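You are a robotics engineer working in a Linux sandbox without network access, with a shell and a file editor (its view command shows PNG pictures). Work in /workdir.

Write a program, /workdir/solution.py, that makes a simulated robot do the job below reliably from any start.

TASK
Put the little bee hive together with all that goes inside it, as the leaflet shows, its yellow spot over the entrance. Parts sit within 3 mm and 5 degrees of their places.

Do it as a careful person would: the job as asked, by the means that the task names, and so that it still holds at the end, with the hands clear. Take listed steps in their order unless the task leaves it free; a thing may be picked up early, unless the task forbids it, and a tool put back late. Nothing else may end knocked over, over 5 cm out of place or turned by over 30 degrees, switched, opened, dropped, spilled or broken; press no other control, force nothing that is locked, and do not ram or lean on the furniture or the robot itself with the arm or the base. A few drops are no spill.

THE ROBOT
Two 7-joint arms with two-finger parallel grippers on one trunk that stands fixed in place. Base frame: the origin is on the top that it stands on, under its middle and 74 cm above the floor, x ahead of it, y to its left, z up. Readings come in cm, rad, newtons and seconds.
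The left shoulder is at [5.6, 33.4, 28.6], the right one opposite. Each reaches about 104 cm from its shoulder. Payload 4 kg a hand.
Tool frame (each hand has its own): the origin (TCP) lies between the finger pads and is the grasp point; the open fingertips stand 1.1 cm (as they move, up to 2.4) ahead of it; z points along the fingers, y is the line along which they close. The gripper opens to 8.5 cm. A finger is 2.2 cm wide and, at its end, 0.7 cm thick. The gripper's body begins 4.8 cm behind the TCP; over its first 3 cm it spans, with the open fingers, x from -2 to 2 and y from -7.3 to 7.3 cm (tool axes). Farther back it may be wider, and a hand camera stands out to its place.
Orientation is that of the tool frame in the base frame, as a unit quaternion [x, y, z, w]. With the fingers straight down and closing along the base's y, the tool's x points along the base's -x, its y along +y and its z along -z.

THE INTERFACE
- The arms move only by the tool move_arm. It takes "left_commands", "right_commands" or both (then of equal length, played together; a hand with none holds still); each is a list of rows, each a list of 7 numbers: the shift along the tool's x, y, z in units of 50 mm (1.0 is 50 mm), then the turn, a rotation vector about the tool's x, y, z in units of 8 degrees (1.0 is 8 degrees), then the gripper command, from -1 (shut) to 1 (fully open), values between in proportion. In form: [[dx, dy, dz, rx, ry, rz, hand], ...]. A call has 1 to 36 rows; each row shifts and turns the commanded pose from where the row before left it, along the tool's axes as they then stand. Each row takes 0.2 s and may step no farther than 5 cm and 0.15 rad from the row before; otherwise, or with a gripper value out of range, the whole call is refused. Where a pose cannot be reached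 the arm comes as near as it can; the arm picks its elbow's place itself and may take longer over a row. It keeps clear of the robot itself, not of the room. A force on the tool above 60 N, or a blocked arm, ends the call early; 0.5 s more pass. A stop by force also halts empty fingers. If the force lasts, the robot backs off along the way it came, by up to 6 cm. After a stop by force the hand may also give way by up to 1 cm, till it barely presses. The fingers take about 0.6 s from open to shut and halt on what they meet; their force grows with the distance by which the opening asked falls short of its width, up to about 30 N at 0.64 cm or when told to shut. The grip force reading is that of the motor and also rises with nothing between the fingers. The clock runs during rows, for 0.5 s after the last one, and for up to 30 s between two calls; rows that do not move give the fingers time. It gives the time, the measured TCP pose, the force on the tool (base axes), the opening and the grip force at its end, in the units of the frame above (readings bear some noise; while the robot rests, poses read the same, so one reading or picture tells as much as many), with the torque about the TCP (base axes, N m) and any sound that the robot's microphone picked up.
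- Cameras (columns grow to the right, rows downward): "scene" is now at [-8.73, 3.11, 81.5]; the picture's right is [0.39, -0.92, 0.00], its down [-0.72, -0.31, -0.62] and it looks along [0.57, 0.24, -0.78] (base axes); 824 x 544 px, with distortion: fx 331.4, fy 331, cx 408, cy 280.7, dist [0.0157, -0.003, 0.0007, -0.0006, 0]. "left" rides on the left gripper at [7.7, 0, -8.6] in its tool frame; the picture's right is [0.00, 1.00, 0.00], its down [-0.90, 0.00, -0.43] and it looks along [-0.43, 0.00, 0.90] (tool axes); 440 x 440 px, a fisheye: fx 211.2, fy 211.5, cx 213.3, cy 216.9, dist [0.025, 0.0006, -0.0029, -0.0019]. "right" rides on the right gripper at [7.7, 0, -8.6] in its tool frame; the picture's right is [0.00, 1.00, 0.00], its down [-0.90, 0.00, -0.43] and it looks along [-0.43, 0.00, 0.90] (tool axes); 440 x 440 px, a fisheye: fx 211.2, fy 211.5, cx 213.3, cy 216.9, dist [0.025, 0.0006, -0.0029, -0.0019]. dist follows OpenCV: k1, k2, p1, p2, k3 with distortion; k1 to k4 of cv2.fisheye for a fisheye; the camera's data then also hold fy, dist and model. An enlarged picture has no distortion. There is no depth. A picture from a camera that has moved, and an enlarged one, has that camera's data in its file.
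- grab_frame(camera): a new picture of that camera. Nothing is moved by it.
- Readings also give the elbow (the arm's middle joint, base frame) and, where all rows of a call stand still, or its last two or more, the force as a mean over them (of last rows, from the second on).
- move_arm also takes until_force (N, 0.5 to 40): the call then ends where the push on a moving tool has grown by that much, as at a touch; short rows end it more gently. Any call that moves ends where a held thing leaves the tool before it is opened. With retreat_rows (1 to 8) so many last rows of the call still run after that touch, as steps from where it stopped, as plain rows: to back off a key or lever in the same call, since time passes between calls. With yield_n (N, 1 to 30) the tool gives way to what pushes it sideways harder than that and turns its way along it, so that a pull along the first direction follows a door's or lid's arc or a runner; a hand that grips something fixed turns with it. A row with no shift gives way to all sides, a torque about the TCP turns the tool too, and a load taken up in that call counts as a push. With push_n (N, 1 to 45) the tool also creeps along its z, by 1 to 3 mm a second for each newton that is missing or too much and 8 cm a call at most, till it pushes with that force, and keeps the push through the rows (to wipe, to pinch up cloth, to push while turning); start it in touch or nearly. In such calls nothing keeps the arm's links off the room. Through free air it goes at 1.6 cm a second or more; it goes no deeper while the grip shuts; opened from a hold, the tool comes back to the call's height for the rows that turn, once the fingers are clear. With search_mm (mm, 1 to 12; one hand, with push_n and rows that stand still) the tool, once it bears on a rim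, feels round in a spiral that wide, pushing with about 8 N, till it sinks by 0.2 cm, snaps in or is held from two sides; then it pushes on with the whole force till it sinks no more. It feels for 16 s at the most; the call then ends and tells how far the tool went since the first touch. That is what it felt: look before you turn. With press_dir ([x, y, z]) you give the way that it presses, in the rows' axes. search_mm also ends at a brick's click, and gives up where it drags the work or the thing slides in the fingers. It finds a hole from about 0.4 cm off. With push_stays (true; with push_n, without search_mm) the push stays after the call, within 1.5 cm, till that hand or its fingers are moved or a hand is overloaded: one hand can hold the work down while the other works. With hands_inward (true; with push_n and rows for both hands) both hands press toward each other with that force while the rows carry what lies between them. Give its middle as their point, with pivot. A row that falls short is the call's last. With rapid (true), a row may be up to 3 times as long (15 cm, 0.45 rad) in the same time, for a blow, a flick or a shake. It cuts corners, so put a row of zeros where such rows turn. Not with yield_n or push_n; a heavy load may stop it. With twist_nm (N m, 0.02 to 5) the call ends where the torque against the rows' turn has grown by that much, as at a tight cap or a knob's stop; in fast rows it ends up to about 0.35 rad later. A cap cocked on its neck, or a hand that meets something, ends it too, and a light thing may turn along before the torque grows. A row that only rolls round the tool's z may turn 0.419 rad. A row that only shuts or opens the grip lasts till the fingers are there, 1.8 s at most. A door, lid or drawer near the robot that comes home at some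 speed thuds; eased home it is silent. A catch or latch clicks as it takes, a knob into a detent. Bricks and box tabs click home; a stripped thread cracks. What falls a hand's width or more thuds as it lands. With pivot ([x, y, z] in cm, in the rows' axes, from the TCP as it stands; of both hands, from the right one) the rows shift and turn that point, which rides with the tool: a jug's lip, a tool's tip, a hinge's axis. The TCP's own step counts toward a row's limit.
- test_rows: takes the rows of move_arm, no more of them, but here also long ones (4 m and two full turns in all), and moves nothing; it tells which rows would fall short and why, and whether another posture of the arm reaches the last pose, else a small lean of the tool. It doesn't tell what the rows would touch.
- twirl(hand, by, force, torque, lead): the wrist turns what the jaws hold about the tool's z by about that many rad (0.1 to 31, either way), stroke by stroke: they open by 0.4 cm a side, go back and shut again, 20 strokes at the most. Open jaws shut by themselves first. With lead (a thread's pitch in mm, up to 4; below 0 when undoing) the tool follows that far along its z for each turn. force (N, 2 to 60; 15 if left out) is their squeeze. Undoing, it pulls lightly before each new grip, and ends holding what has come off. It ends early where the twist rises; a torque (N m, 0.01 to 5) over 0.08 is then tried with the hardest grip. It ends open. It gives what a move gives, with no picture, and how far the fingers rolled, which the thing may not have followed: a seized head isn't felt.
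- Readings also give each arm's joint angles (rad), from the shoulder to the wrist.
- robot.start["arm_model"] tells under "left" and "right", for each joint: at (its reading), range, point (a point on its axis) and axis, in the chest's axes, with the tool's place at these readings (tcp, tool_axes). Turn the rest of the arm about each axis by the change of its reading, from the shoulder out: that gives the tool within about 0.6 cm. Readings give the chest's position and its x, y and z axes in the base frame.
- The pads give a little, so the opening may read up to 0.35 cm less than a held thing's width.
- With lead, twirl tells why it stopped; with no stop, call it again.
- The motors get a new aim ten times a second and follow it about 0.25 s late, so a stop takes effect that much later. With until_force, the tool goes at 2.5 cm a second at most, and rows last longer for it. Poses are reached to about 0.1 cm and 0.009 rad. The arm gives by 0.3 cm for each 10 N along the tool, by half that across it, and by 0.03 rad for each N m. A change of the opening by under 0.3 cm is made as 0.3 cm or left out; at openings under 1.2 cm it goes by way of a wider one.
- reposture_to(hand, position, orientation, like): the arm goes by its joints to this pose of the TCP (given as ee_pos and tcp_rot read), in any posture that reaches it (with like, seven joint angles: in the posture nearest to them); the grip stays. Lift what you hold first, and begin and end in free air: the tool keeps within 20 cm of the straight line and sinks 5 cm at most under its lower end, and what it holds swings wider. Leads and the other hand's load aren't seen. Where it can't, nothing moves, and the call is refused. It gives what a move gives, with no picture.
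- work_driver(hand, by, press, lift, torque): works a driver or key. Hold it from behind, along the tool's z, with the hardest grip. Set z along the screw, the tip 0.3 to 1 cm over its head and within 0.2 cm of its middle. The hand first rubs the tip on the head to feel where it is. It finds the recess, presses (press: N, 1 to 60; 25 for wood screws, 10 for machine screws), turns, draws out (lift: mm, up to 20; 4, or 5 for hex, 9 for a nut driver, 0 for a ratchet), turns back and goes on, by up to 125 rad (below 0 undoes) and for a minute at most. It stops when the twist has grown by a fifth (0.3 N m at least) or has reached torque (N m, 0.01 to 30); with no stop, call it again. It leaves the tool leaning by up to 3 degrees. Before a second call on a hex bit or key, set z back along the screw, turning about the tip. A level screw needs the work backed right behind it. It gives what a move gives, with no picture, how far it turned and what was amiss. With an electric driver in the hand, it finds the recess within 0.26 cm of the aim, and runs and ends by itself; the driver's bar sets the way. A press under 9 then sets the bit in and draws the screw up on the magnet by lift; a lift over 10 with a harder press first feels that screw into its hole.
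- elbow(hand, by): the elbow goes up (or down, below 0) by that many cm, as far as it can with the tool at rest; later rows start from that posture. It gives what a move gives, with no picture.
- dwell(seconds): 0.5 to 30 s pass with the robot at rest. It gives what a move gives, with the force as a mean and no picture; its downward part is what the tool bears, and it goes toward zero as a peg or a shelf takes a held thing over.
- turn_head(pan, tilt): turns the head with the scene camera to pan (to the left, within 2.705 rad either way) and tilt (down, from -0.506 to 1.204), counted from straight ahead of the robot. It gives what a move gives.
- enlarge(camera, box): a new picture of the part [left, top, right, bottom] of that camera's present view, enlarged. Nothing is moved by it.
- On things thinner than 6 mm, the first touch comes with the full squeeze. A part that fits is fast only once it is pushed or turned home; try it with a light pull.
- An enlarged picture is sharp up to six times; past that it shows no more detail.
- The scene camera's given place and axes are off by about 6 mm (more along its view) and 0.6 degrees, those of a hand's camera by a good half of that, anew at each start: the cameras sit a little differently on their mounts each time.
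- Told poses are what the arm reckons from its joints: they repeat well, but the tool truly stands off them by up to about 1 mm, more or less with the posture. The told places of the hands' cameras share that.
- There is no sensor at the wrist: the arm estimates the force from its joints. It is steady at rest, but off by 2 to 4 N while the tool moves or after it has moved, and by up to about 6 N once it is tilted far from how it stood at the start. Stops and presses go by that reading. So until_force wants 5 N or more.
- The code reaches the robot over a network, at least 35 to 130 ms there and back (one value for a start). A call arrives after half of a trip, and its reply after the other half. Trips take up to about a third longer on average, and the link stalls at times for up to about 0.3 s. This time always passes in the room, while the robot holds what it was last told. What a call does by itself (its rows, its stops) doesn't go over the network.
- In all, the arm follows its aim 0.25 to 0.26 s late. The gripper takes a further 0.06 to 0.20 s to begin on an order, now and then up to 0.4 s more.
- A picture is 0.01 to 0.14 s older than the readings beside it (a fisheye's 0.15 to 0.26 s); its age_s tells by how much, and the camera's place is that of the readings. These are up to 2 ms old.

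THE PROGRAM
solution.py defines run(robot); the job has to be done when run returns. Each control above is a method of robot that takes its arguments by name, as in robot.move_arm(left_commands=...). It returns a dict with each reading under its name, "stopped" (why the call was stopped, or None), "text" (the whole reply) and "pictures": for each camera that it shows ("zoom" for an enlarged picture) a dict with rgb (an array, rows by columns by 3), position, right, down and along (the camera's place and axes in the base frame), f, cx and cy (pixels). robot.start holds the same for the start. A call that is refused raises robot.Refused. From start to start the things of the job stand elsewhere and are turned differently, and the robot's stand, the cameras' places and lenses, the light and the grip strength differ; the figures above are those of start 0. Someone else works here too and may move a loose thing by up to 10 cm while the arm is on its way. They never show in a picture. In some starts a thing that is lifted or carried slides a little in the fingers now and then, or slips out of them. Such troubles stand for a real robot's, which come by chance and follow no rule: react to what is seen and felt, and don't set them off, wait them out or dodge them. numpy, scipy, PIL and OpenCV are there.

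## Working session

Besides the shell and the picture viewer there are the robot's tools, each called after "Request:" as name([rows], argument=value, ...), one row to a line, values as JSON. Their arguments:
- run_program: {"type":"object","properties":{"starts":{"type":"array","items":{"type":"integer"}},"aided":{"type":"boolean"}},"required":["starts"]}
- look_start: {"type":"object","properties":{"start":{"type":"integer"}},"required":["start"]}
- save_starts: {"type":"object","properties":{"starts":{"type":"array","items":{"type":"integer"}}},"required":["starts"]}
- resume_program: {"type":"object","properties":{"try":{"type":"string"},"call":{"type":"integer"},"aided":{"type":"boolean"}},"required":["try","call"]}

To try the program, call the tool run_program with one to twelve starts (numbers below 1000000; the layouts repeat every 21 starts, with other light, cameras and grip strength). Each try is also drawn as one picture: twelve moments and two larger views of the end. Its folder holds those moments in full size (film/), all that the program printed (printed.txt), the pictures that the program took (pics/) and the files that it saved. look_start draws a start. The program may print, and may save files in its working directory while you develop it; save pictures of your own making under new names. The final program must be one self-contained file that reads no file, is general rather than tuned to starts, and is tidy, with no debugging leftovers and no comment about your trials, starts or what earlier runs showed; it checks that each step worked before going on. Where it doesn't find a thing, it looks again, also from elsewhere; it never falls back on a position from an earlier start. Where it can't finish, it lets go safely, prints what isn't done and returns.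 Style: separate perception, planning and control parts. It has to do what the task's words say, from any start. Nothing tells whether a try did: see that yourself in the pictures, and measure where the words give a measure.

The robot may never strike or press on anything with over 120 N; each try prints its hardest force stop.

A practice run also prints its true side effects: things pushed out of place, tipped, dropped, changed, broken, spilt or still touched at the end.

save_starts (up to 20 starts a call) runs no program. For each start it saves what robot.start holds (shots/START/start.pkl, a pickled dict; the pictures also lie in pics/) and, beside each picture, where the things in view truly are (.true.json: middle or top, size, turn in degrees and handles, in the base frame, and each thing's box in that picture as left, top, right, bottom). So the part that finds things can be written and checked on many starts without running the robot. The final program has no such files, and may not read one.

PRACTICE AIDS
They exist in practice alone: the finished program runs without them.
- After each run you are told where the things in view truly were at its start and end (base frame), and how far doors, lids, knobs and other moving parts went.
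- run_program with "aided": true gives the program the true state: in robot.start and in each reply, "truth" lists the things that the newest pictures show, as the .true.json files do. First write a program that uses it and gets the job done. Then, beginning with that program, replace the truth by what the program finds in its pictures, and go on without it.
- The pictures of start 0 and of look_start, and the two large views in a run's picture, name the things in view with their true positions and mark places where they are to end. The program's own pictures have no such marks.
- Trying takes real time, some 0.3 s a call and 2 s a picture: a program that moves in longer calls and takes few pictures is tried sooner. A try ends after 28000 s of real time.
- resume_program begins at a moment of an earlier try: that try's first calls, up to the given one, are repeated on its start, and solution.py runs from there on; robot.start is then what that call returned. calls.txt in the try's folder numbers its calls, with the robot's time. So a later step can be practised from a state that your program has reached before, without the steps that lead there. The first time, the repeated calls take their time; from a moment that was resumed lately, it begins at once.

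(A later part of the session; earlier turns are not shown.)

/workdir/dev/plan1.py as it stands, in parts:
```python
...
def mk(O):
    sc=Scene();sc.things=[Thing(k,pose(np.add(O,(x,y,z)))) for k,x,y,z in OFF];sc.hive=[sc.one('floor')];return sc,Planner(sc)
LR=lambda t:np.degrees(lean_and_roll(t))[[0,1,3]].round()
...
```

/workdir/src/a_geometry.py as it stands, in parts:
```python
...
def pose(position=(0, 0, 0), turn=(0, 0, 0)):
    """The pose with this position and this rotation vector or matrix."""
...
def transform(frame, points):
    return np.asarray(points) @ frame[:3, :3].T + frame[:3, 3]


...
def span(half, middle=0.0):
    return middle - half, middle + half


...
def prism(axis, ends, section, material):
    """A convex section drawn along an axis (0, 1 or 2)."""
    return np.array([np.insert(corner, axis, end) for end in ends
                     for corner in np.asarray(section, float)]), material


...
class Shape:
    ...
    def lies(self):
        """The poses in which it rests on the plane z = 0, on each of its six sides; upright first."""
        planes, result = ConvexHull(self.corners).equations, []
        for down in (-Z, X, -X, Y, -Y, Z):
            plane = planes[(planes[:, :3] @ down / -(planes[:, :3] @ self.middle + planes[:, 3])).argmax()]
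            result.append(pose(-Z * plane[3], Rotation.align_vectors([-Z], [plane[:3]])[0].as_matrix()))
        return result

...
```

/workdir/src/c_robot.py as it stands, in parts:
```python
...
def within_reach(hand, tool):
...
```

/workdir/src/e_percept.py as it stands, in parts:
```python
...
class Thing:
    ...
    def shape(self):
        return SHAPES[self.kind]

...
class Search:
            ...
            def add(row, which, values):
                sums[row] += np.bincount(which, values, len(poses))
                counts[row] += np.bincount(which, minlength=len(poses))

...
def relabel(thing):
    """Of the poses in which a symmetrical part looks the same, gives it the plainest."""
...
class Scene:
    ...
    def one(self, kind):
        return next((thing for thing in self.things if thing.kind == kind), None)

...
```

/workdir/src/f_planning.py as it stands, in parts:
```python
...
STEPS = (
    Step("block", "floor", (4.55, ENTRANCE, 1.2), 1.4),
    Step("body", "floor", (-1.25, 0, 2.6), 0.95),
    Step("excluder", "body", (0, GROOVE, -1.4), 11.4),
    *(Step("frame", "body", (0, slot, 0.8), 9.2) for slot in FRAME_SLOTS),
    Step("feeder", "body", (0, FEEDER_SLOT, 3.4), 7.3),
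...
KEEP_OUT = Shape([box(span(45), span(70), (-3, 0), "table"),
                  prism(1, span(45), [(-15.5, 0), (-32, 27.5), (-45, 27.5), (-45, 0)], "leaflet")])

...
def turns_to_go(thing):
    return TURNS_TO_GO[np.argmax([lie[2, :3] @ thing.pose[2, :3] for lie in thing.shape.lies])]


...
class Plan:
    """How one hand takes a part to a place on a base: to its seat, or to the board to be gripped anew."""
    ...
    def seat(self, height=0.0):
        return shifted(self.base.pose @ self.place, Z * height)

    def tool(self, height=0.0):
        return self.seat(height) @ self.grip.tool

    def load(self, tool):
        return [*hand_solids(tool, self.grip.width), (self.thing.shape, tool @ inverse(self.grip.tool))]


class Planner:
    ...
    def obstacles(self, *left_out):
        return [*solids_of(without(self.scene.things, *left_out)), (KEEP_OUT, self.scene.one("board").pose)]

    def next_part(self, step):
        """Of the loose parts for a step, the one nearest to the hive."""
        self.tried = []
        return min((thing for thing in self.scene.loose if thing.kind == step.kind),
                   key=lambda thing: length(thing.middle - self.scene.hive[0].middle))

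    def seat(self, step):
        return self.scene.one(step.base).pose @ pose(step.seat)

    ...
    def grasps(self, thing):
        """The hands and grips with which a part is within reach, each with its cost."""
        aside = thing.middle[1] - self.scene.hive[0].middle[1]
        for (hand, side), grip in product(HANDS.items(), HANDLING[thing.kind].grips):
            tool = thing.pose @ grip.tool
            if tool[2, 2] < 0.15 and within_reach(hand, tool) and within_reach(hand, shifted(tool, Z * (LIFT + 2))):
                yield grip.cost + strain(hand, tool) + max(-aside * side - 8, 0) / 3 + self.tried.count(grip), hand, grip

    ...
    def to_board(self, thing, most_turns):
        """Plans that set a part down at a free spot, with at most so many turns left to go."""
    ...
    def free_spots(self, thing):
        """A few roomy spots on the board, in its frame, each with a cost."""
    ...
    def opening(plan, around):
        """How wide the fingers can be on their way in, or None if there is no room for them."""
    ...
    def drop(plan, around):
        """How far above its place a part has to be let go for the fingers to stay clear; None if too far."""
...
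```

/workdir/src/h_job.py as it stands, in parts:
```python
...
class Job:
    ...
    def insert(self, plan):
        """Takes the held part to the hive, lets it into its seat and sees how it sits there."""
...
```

```bash
cd /workdir && python3 - <<'EOF'
import glob,json,os
for d in sorted(glob.glob('shots/*'),key=lambda d:int(os.path.basename(d))):
    f=glob.glob(d+'/pics/*scene*.true.json')
    if not f: continue
    t=json.load(open(f[0])); t=t if isinstance(t,list) else t.get('things',t)
    o=[x for x in t if 'board' in x['name'] and 'hive' in x['name']]
    print(os.path.basename(d),[(x['name'],x.get('centre'),x.get('size'),x.get('yaw')) for x in t if x['name'] in('hive leaflet','hive board') or not any(k in x['name'] for k in('hive','frame','queen','cork','block','crown'))])
EOF
ls shots/0/pics
```

```text
0 [('hive leaflet', [34.7, 21.7, 13.3], [42.0, 19.3, 26.5], 90.0), ('hive board', [63.0, 13.0, 1.8], [86.0, 32.0, 3.5], 90.0)]
1 [('hive leaflet', [35.5, 22.3, 13.3], [42.0, 19.3, 26.5], 91.0), ('hive board', [63.0, 13.0, 1.8], [86.0, 32.0, 3.5], 90.0)]
2 [('hive leaflet', [28.2, 25.1, 13.3], [42.0, 19.3, 26.5], 93.0), ('hive board', [58.0, 18.0, 1.8], [86.0, 32.0, 3.5], 90.0)]
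3 [('hive leaflet', [28.0, 21.8, 13.3], [42.0, 19.3, 26.5], 86.0), ('hive board', [58.0, 18.0, 1.8], [86.0, 32.0, 3.5], 90.0)]
4 [('hive leaflet', [28.9, 24.6, 13.3], [42.0, 19.3, 26.5], 85.0), ('hive board', [58.0, 18.0, 1.8], [86.0, 32.0, 3.5], 90.0)]
5 [('hive leaflet', [29.5, 23.2, 13.3], [42.0, 19.3, 26.5], 95.0), ('hive board', [58.0, 13.0, 1.8], [86.0, 32.0, 3.5], 90.0)]
6 [('hive leaflet', [28.5, 23.7, 13.3], [42.0, 19.3, 26.5], 84.0), ('hive board', [58.0, 18.0, 1.8], [86.0, 32.0, 3.5], 90.0)]
7 [('hive leaflet', [29.7, 23.4, 13.3], [42.0, 19.3, 26.5], 94.0), ('hive board', [58.0, 18.0, 1.8], [86.0, 32.0, 3.5], 90.0)]
8 [('hive leaflet', [29.3, 21.5, 13.3], [42.0, 19.3, 26.5], 90.0), ('hive board', [58.0, 13.0, 1.8], [86.0, 32.0, 3.5], 90.0)]
9 [('hive leaflet', [28.2, 26.0, 13.3], [42.0, 19.3, 26.5], 84.0), ('hive board', [58.0, 18.0, 1.8], [86.0, 32.0, 3.5], 90.0)]
10 [('hive leaflet', [28.2, 22.1, 13.3], [42.0, 19.3, 26.5], 94.0), ('hive board', [58.0, 13.0, 1.8], [86.0, 32.0, 3.5], 90.0)]
11 [('hive leaflet', [29.6, 25.3, 13.3], [42.0, 19.3, 26.5], 89.0), ('hive board', [58.0, 18.0, 1.8], [86.0, 32.0, 3.5], 90.0)]
12 [('hive leaflet', [28.2, 25.7, 13.3], [42.0, 19.3, 26.5], 96.0), ('hive board', [58.0, 18.0, 1.8], [86.0, 32.0, 3.5], 90.0)]
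13 [('hive leaflet', [30.8, 22.1, 13.3], [42.0, 19.3, 26.5], 90.0), ('jar of marmalade', [9.0, 65.0, 17.0], [7.2, 7.2, 10.0], -10.0)]
14 [('hive leaflet', [27.4, 23.6, 13.3], [42.0, 19.3, 26.5], 94.0), ('hive board', [58.0, 18.0, 1.8], [86.0, 32.0, 3.5], 90.0)]
15 [('hive leaflet', [30.0, 21.2, 13.3], [42.0, 19.3, 26.5], 91.0), ('hive board', [58.0, 18.0, 1.8], [86.0, 32.0, 3.5], 90.0)]
16 [('hive leaflet', [35.1, 25.7, 13.3], [42.0, 19.3, 26.5], 94.0), ('hive board', [63.0, 13.0, 1.8], [86.0, 32.0, 3.5], 90.0)]
17 [('hive leaflet', [30.8, 21.5, 13.3], [42.0, 19.3, 26.5], 89.0), ('hive board', [58.0, 13.0, 1.8], [86.0, 32.0, 3.5], 90.0)]
18 [('hive leaflet', [29.7, 22.1, 13.3], [42.0, 19.3, 26.5], 89.0), ('hive board', [58.0, 18.0, 1.8], [86.0, 32.0, 3.5], 90.0)]
19 [('hive leaflet', [34.9, 23.5, 13.3], [42.0, 19.3, 26.5], 93.0), ('hive board', [63.0, 13.0, 1.8], [86.0, 32.0, 3.5], 90.0)]
000_left.json
000_left.png
000_left.true.json
000_right.json
000_right.png
000_right.true.json
000_scene.json
000_scene.png
000_scene.true.json
```

```bash
cd /workdir && python3 - <<'EOF'
s=open('src/f_planning.py').read()
s=s.replace("prism(1, span(45), [(-15.5, 0)","prism(1, (-24, 45), [(-15.5, 0)")
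open('src/f_planning.py','w').write(s)
EOF
cat > dev/plan3.py <<'EOF'
import sys;sys.path.insert(0,'/workdir/dev')
from plan1 import *
from collections import Counter
def state(O,k):
    sc,P=mk(O)
    for st in STEPS[:k]:
        th=P.next_part(st);th.pose=P.seat(st);sc.hive.append(th)
    return sc,P
def why(O,k,li,xy,head):
    sc,P=state(O,k);st=STEPS[k];th=P.next_part(st);lie=th.shape.lies[li]
    th.pose=pose(np.add(O,(*xy,.9)),Z*np.radians(head))@pose(-transform(lie,th.shape.middle)*(1,1,0))@lie;relabel(th)
    ar=P.obstacles(th);print(st.kind,O,xy,head,'spots',[(round(c,1),np.round(s[:2]).tolist()) for c,s in P.free_spots(th)])
    G=list(P.grasps(th));ok=[]
    for c,h,g in G:
        p=Plan(th,h,g,sc.one('board'),np.eye(4))
        if P.opening(p,ar): ok.append((h,g))
    print(' grasps',len(G),'clear',[(h[0],LR(th.pose@g.tool).tolist(),g.width) for h,g in ok][:14])
    C=Counter()
    for c,p in P.to_board(th,turns_to_go(th)):
        if (p.hand,p.grip) not in ok: continue
        r=turns_to_go(Thing(st.kind,p.seat()))
        if not(within_reach(p.hand,p.tool()) and within_reach(p.hand,p.tool(5))): C[r,'reach']+=1
        elif P.drop(p,ar) is None: C[r,'drop']+=1
        else: C[r,'ok']+=1
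    print(' ',dict(C))
if __name__=='__main__':
  why((58,13,0),0,1,(11,-4),10);why((58,13,0),0,1,(11,-4),190);why((58,13,0),0,1,(8,-6),100)
  why((58,13,0),10,1,(8,4),0);why((58,13,0),10,1,(8,4),90);why((58,13,0),10,1,(8,4),180);why((58,13,0),10,5,(8,4),180)
EOF
OMP_NUM_THREADS=1 python3 dev/plan3.py
```

```text
block (58, 13, 0) (11, -4) 10 spots [(np.float64(2.8), [10.0, -4.0]), (np.float64(3.6), [-9.0, -28.0]), (np.float64(3.9), [2.0, -15.0])]
 grasps 66 clear [('l', [0.0, -0.0, 10.0], 6.0), ('l', [0.0, -0.0, 10.0], 6.0), ('l', [3.0, -15.0, 10.0], 6.0), ('l', [3.0, -15.0, -170.0], 6.0), ('r', [3.0, -15.0, 10.0], 6.0)]
  {(0, 'drop'): 22, (1, 'ok'): 20, (0, 'reach'): 26, (1, 'reach'): 40, (1, 'drop'): 60}
block (58, 13, 0) (11, -4) 190 spots [(np.float64(2.8), [10.0, -4.0]), (np.float64(3.6), [-9.0, -28.0]), (np.float64(3.9), [2.0, -15.0])]
 grasps 132 clear [('l', [-0.0, 0.0, 10.0], 6.0), ('l', [3.0, -15.0, -170.0], 6.0), ('l', [-0.0, 0.0, 10.0], 6.0), ('l', [3.0, -15.0, 10.0], 6.0), ('r', [3.0, -15.0, 10.0], 6.0)]
  {(0, 'reach'): 84, (1, 'reach'): 40, (0, 'drop'): 36, (1, 'ok'): 20, (1, 'drop'): 60}
block (58, 13, 0) (8, -6) 100 spots [(np.float64(2.8), [10.0, -4.0]), (np.float64(3.6), [-9.0, -28.0]), (np.float64(3.9), [2.0, -15.0])]
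 grasps 103 clear [('l', [15.0, 3.0, 100.0], 6.0), ('r', [15.0, 3.0, 100.0], 6.0)]
  {(1, 'drop'): 27, (1, 'ok'): 5, (1, 'reach'): 16}
cork (58, 13, 0) (8, 4) 0 spots [(0.0, [-12.0, -39.0]), (0.0, [-12.0, -28.0]), (np.float64(0.0), [-8.0, -22.0]), (np.float64(0.3), [10.0, 33.0]), (np.float64(0.3), [10.0, 22.0]), (np.float64(0.4), [-6.0, -34.0])]
 grasps 34 clear [('l', [-2.0, 15.0, 7.0], 3.2), ('l', [0.0, -0.0, 7.0], 3.2), ('l', [-2.0, 15.0, 7.0], 3.2), ('l', [0.0, -0.0, 7.0], 3.2)]
  {(0, 'ok'): 6, (1, 'reach'): 71, (0, 'reach'): 114, (1, 'ok'): 117, (0, 'drop'): 72, (1, 'drop'): 4}
cork (58, 13, 0) (8, 4) 90 spots [(0.0, [-12.0, -39.0]), (0.0, [-12.0, -28.0]), (np.float64(0.0), [-8.0, -22.0]), (np.float64(0.3), [10.0, 33.0]), (np.float64(0.3), [10.0, 22.0]), (np.float64(0.4), [-6.0, -34.0])]
 grasps 102 clear [('l', [-58.0, -8.0, -83.0], 3.2)]
  {(0, 'reach'): 31, (1, 'reach'): 23, (1, 'ok'): 7, (1, 'drop'): 18, (0, 'ok'): 15, (0, 'drop'): 2}
cork (58, 13, 0) (8, 4) 180 spots [(0.0, [-12.0, -39.0]), (0.0, [-12.0, -28.0]), (np.float64(0.0), [-8.0, -22.0]), (np.float64(0.3), [10.0, 33.0]), (np.float64(0.3), [10.0, 22.0]), (np.float64(0.4), [-6.0, -34.0])]
 grasps 136 clear [('l', [-2.0, 15.0, 7.0], 3.2), ('l', [-0.0, 0.0, 7.0], 3.2), ('l', [-2.0, 15.0, 7.0], 3.2), ('l', [-0.0, 0.0, 7.0], 3.2)]
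  {(1, 'ok'): 128, (1, 'reach'): 62, (1, 'drop'): 2, (0, 'reach'): 78, (0, 'drop'): 18}
cork (58, 13, 0) (8, 4) 180 spots [(0.0, [-12.0, -39.0]), (0.0, [-12.0, -28.0]), (np.float64(0.0), [-8.0, -22.0]), (np.float64(0.3), [10.0, 33.0]), (np.float64(0.3), [10.0, 22.0]), (np.float64(0.4), [-6.0, -34.0])]
 grasps 36 clear [('l', [0.0, 0.0, 0.0], 3.2), ('l', [0.0, 15.0, 0.0], 3.2), ('l', [0.0, 0.0, 0.0], 3.2)]
  {(1, 'drop'): 86, (1, 'reach'): 150, (2, 'reach'): 64, (2, 'ok'): 79, (1, 'ok'): 4, (2, 'drop'): 1}
```

```bash
cd /workdir && cat dev/kin0.py; python3 - <<'EOF'
import pickle
s=pickle.load(open('shots/0/start.pkl','rb'))
for h in('left','right'):
    m=s['arm_model'][h]
    print(h, m if not isinstance(m,dict) else {k:v for k,v in m.items()})
EOF
grep -h "test_rows" runs/*/calls.txt | head -3 | cut -c1-300; tail -3 runs/012_start3/calls.txt | cut -c1-300
```

```text
class Kin:
    def __init__(s,model,chest):
        s.q0=np.array(model['at']); s.lim=np.array(model['range'])
        s.pt=np.array(model['point'])+chest; s.ax=np.array(model['axis']); s.ax/=np.linalg.norm(s.ax,axis=1)[:,None]
        s.tcp=np.array(model['tcp'])+chest; s.R0=Rot.from_matrix(np.array(model['tool_axes']).T).as_matrix()
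    def fk(s,q):
        R=np.eye(3);t=np.zeros(3);P=[];A=[]
        for i in range(7):
            P.append(R@s.pt[i]+t);A.append(R@s.ax[i])
            Ri=cv2.Rodrigues(s.ax[i]*(q[i]-s.q0[i]))[0]
            t=t+R@(s.pt[i]-Ri@s.pt[i]);R=R@Ri
        return R@s.tcp+t,R@s.R0,np.array(P),np.array(A)
    def ik(s,p,R,q,it=150,pref=None):
        q=np.array(q,float);R=R.as_matrix() if isinstance(R,Rot) else R
        for k in range(it):
            x,X,P,A=s.fk(q)
            e=np.r_[(p-x)/30,cv2.Rodrigues(R@X.T)[0].ravel()]
            J=np.r_[np.cross(A,x-P).T/30,A.T]
            Ji=J.T@np.linalg.inv(J@J.T+1e-3*np.eye(6))
            d=Ji@e
            if pref is not None and k<it*0.6: d+=(np.eye(7)-Ji@J)@(pref-q)*0.2
            elif np.abs(e).max()<1e-4: break
            q=np.clip(q+d*min(1,0.3/(np.abs(d).max()+1e-9)),s.lim[:,0]+0.02,s.lim[:,1]-0.02)
        return q,np.linalg.norm(e[:3])*30,np.linalg.norm(e[3:])
left {'at': [-0.72292, 0.50213, -1.53432, 1.66382, 0.50423, 1.47114, 2.27992], 'range': [[-3.05433, 3.05433], [-2.19911, 2.19911], [-3.05433, 3.05433], [0.03491, 2.53073], [-3.05433, 3.05433], [-2.04204, 2.04204], [-3.05433, 3.05433]], 'point': [[6.0, 33.0, -12.83], [5.64, 33.4, 0.0], [12.82, 40.58, 18.45], [20.0, 46.89, 37.19], [33.12, 30.77, 35.44], [39.98, 22.77, 34.39], [39.97, 22.75, 17.65]], 'axis': [[0.0, 0.0, -1.0], [-0.6615, 0.7499, 0.0], [0.3609, 0.3184, 0.8766], [0.6328, 0.6069, -0.4809], [0.6486, -0.7547, -0.0989], [0.7584, 0.6518, -0.0002], [0.0002, -0.0006, -1.0]], 'slides': [False, False, False, False, False, False, False], 'tcp': [39.97, 22.74, 3.44], 'tool_axes': [[-1.0, -0.0009, -0.0002], [-0.0009, 1.0, -0.0006], [0.0002, -0.0006, -1.0]]}
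right {'at': [-0.25499, 0.44803, 0.46792, 1.47044, -0.20612, 1.27165, -2.39773], 'range': [[-3.05433, 3.05433], [-2.19911, 2.19911], [-3.05433, 3.05433], [0.03491, 2.53073], [-3.05433, 3.05433], [-2.04204, 2.04204], [-3.05433, 3.05433]], 'point': [[6.0, -33.0, -12.83], [5.86, -33.52, 0.0], [14.52, -36.44, 18.97], [23.73, -38.25, 37.8], [38.79, -51.25, 31.54], [46.25, -58.09, 28.43], [46.27, -58.08, 11.68]], 'axis': [[0.0, 0.0, 1.0], [0.2522, 0.9677, 0.0], [-0.4192, 0.1092, -0.9013], [0.6185, 0.7611, -0.1954], [-0.7033, 0.6471, 0.2943], [0.6772, 0.7358, 0.0002], [-0.0004, 0.0001, 1.0]], 'slides': [False, False, False, False, False, False, False], 'tcp': [46.27, -58.08, -2.52], 'tool_axes': [[-1.0, 0.0001, -0.0004], [0.0001, 1.0, -0.0001], [0.0004, -0.0001, -1.0]]}
470 663.0 s grab_frame
471 663.0 s enlarge
472 668.2 s move_arm
```

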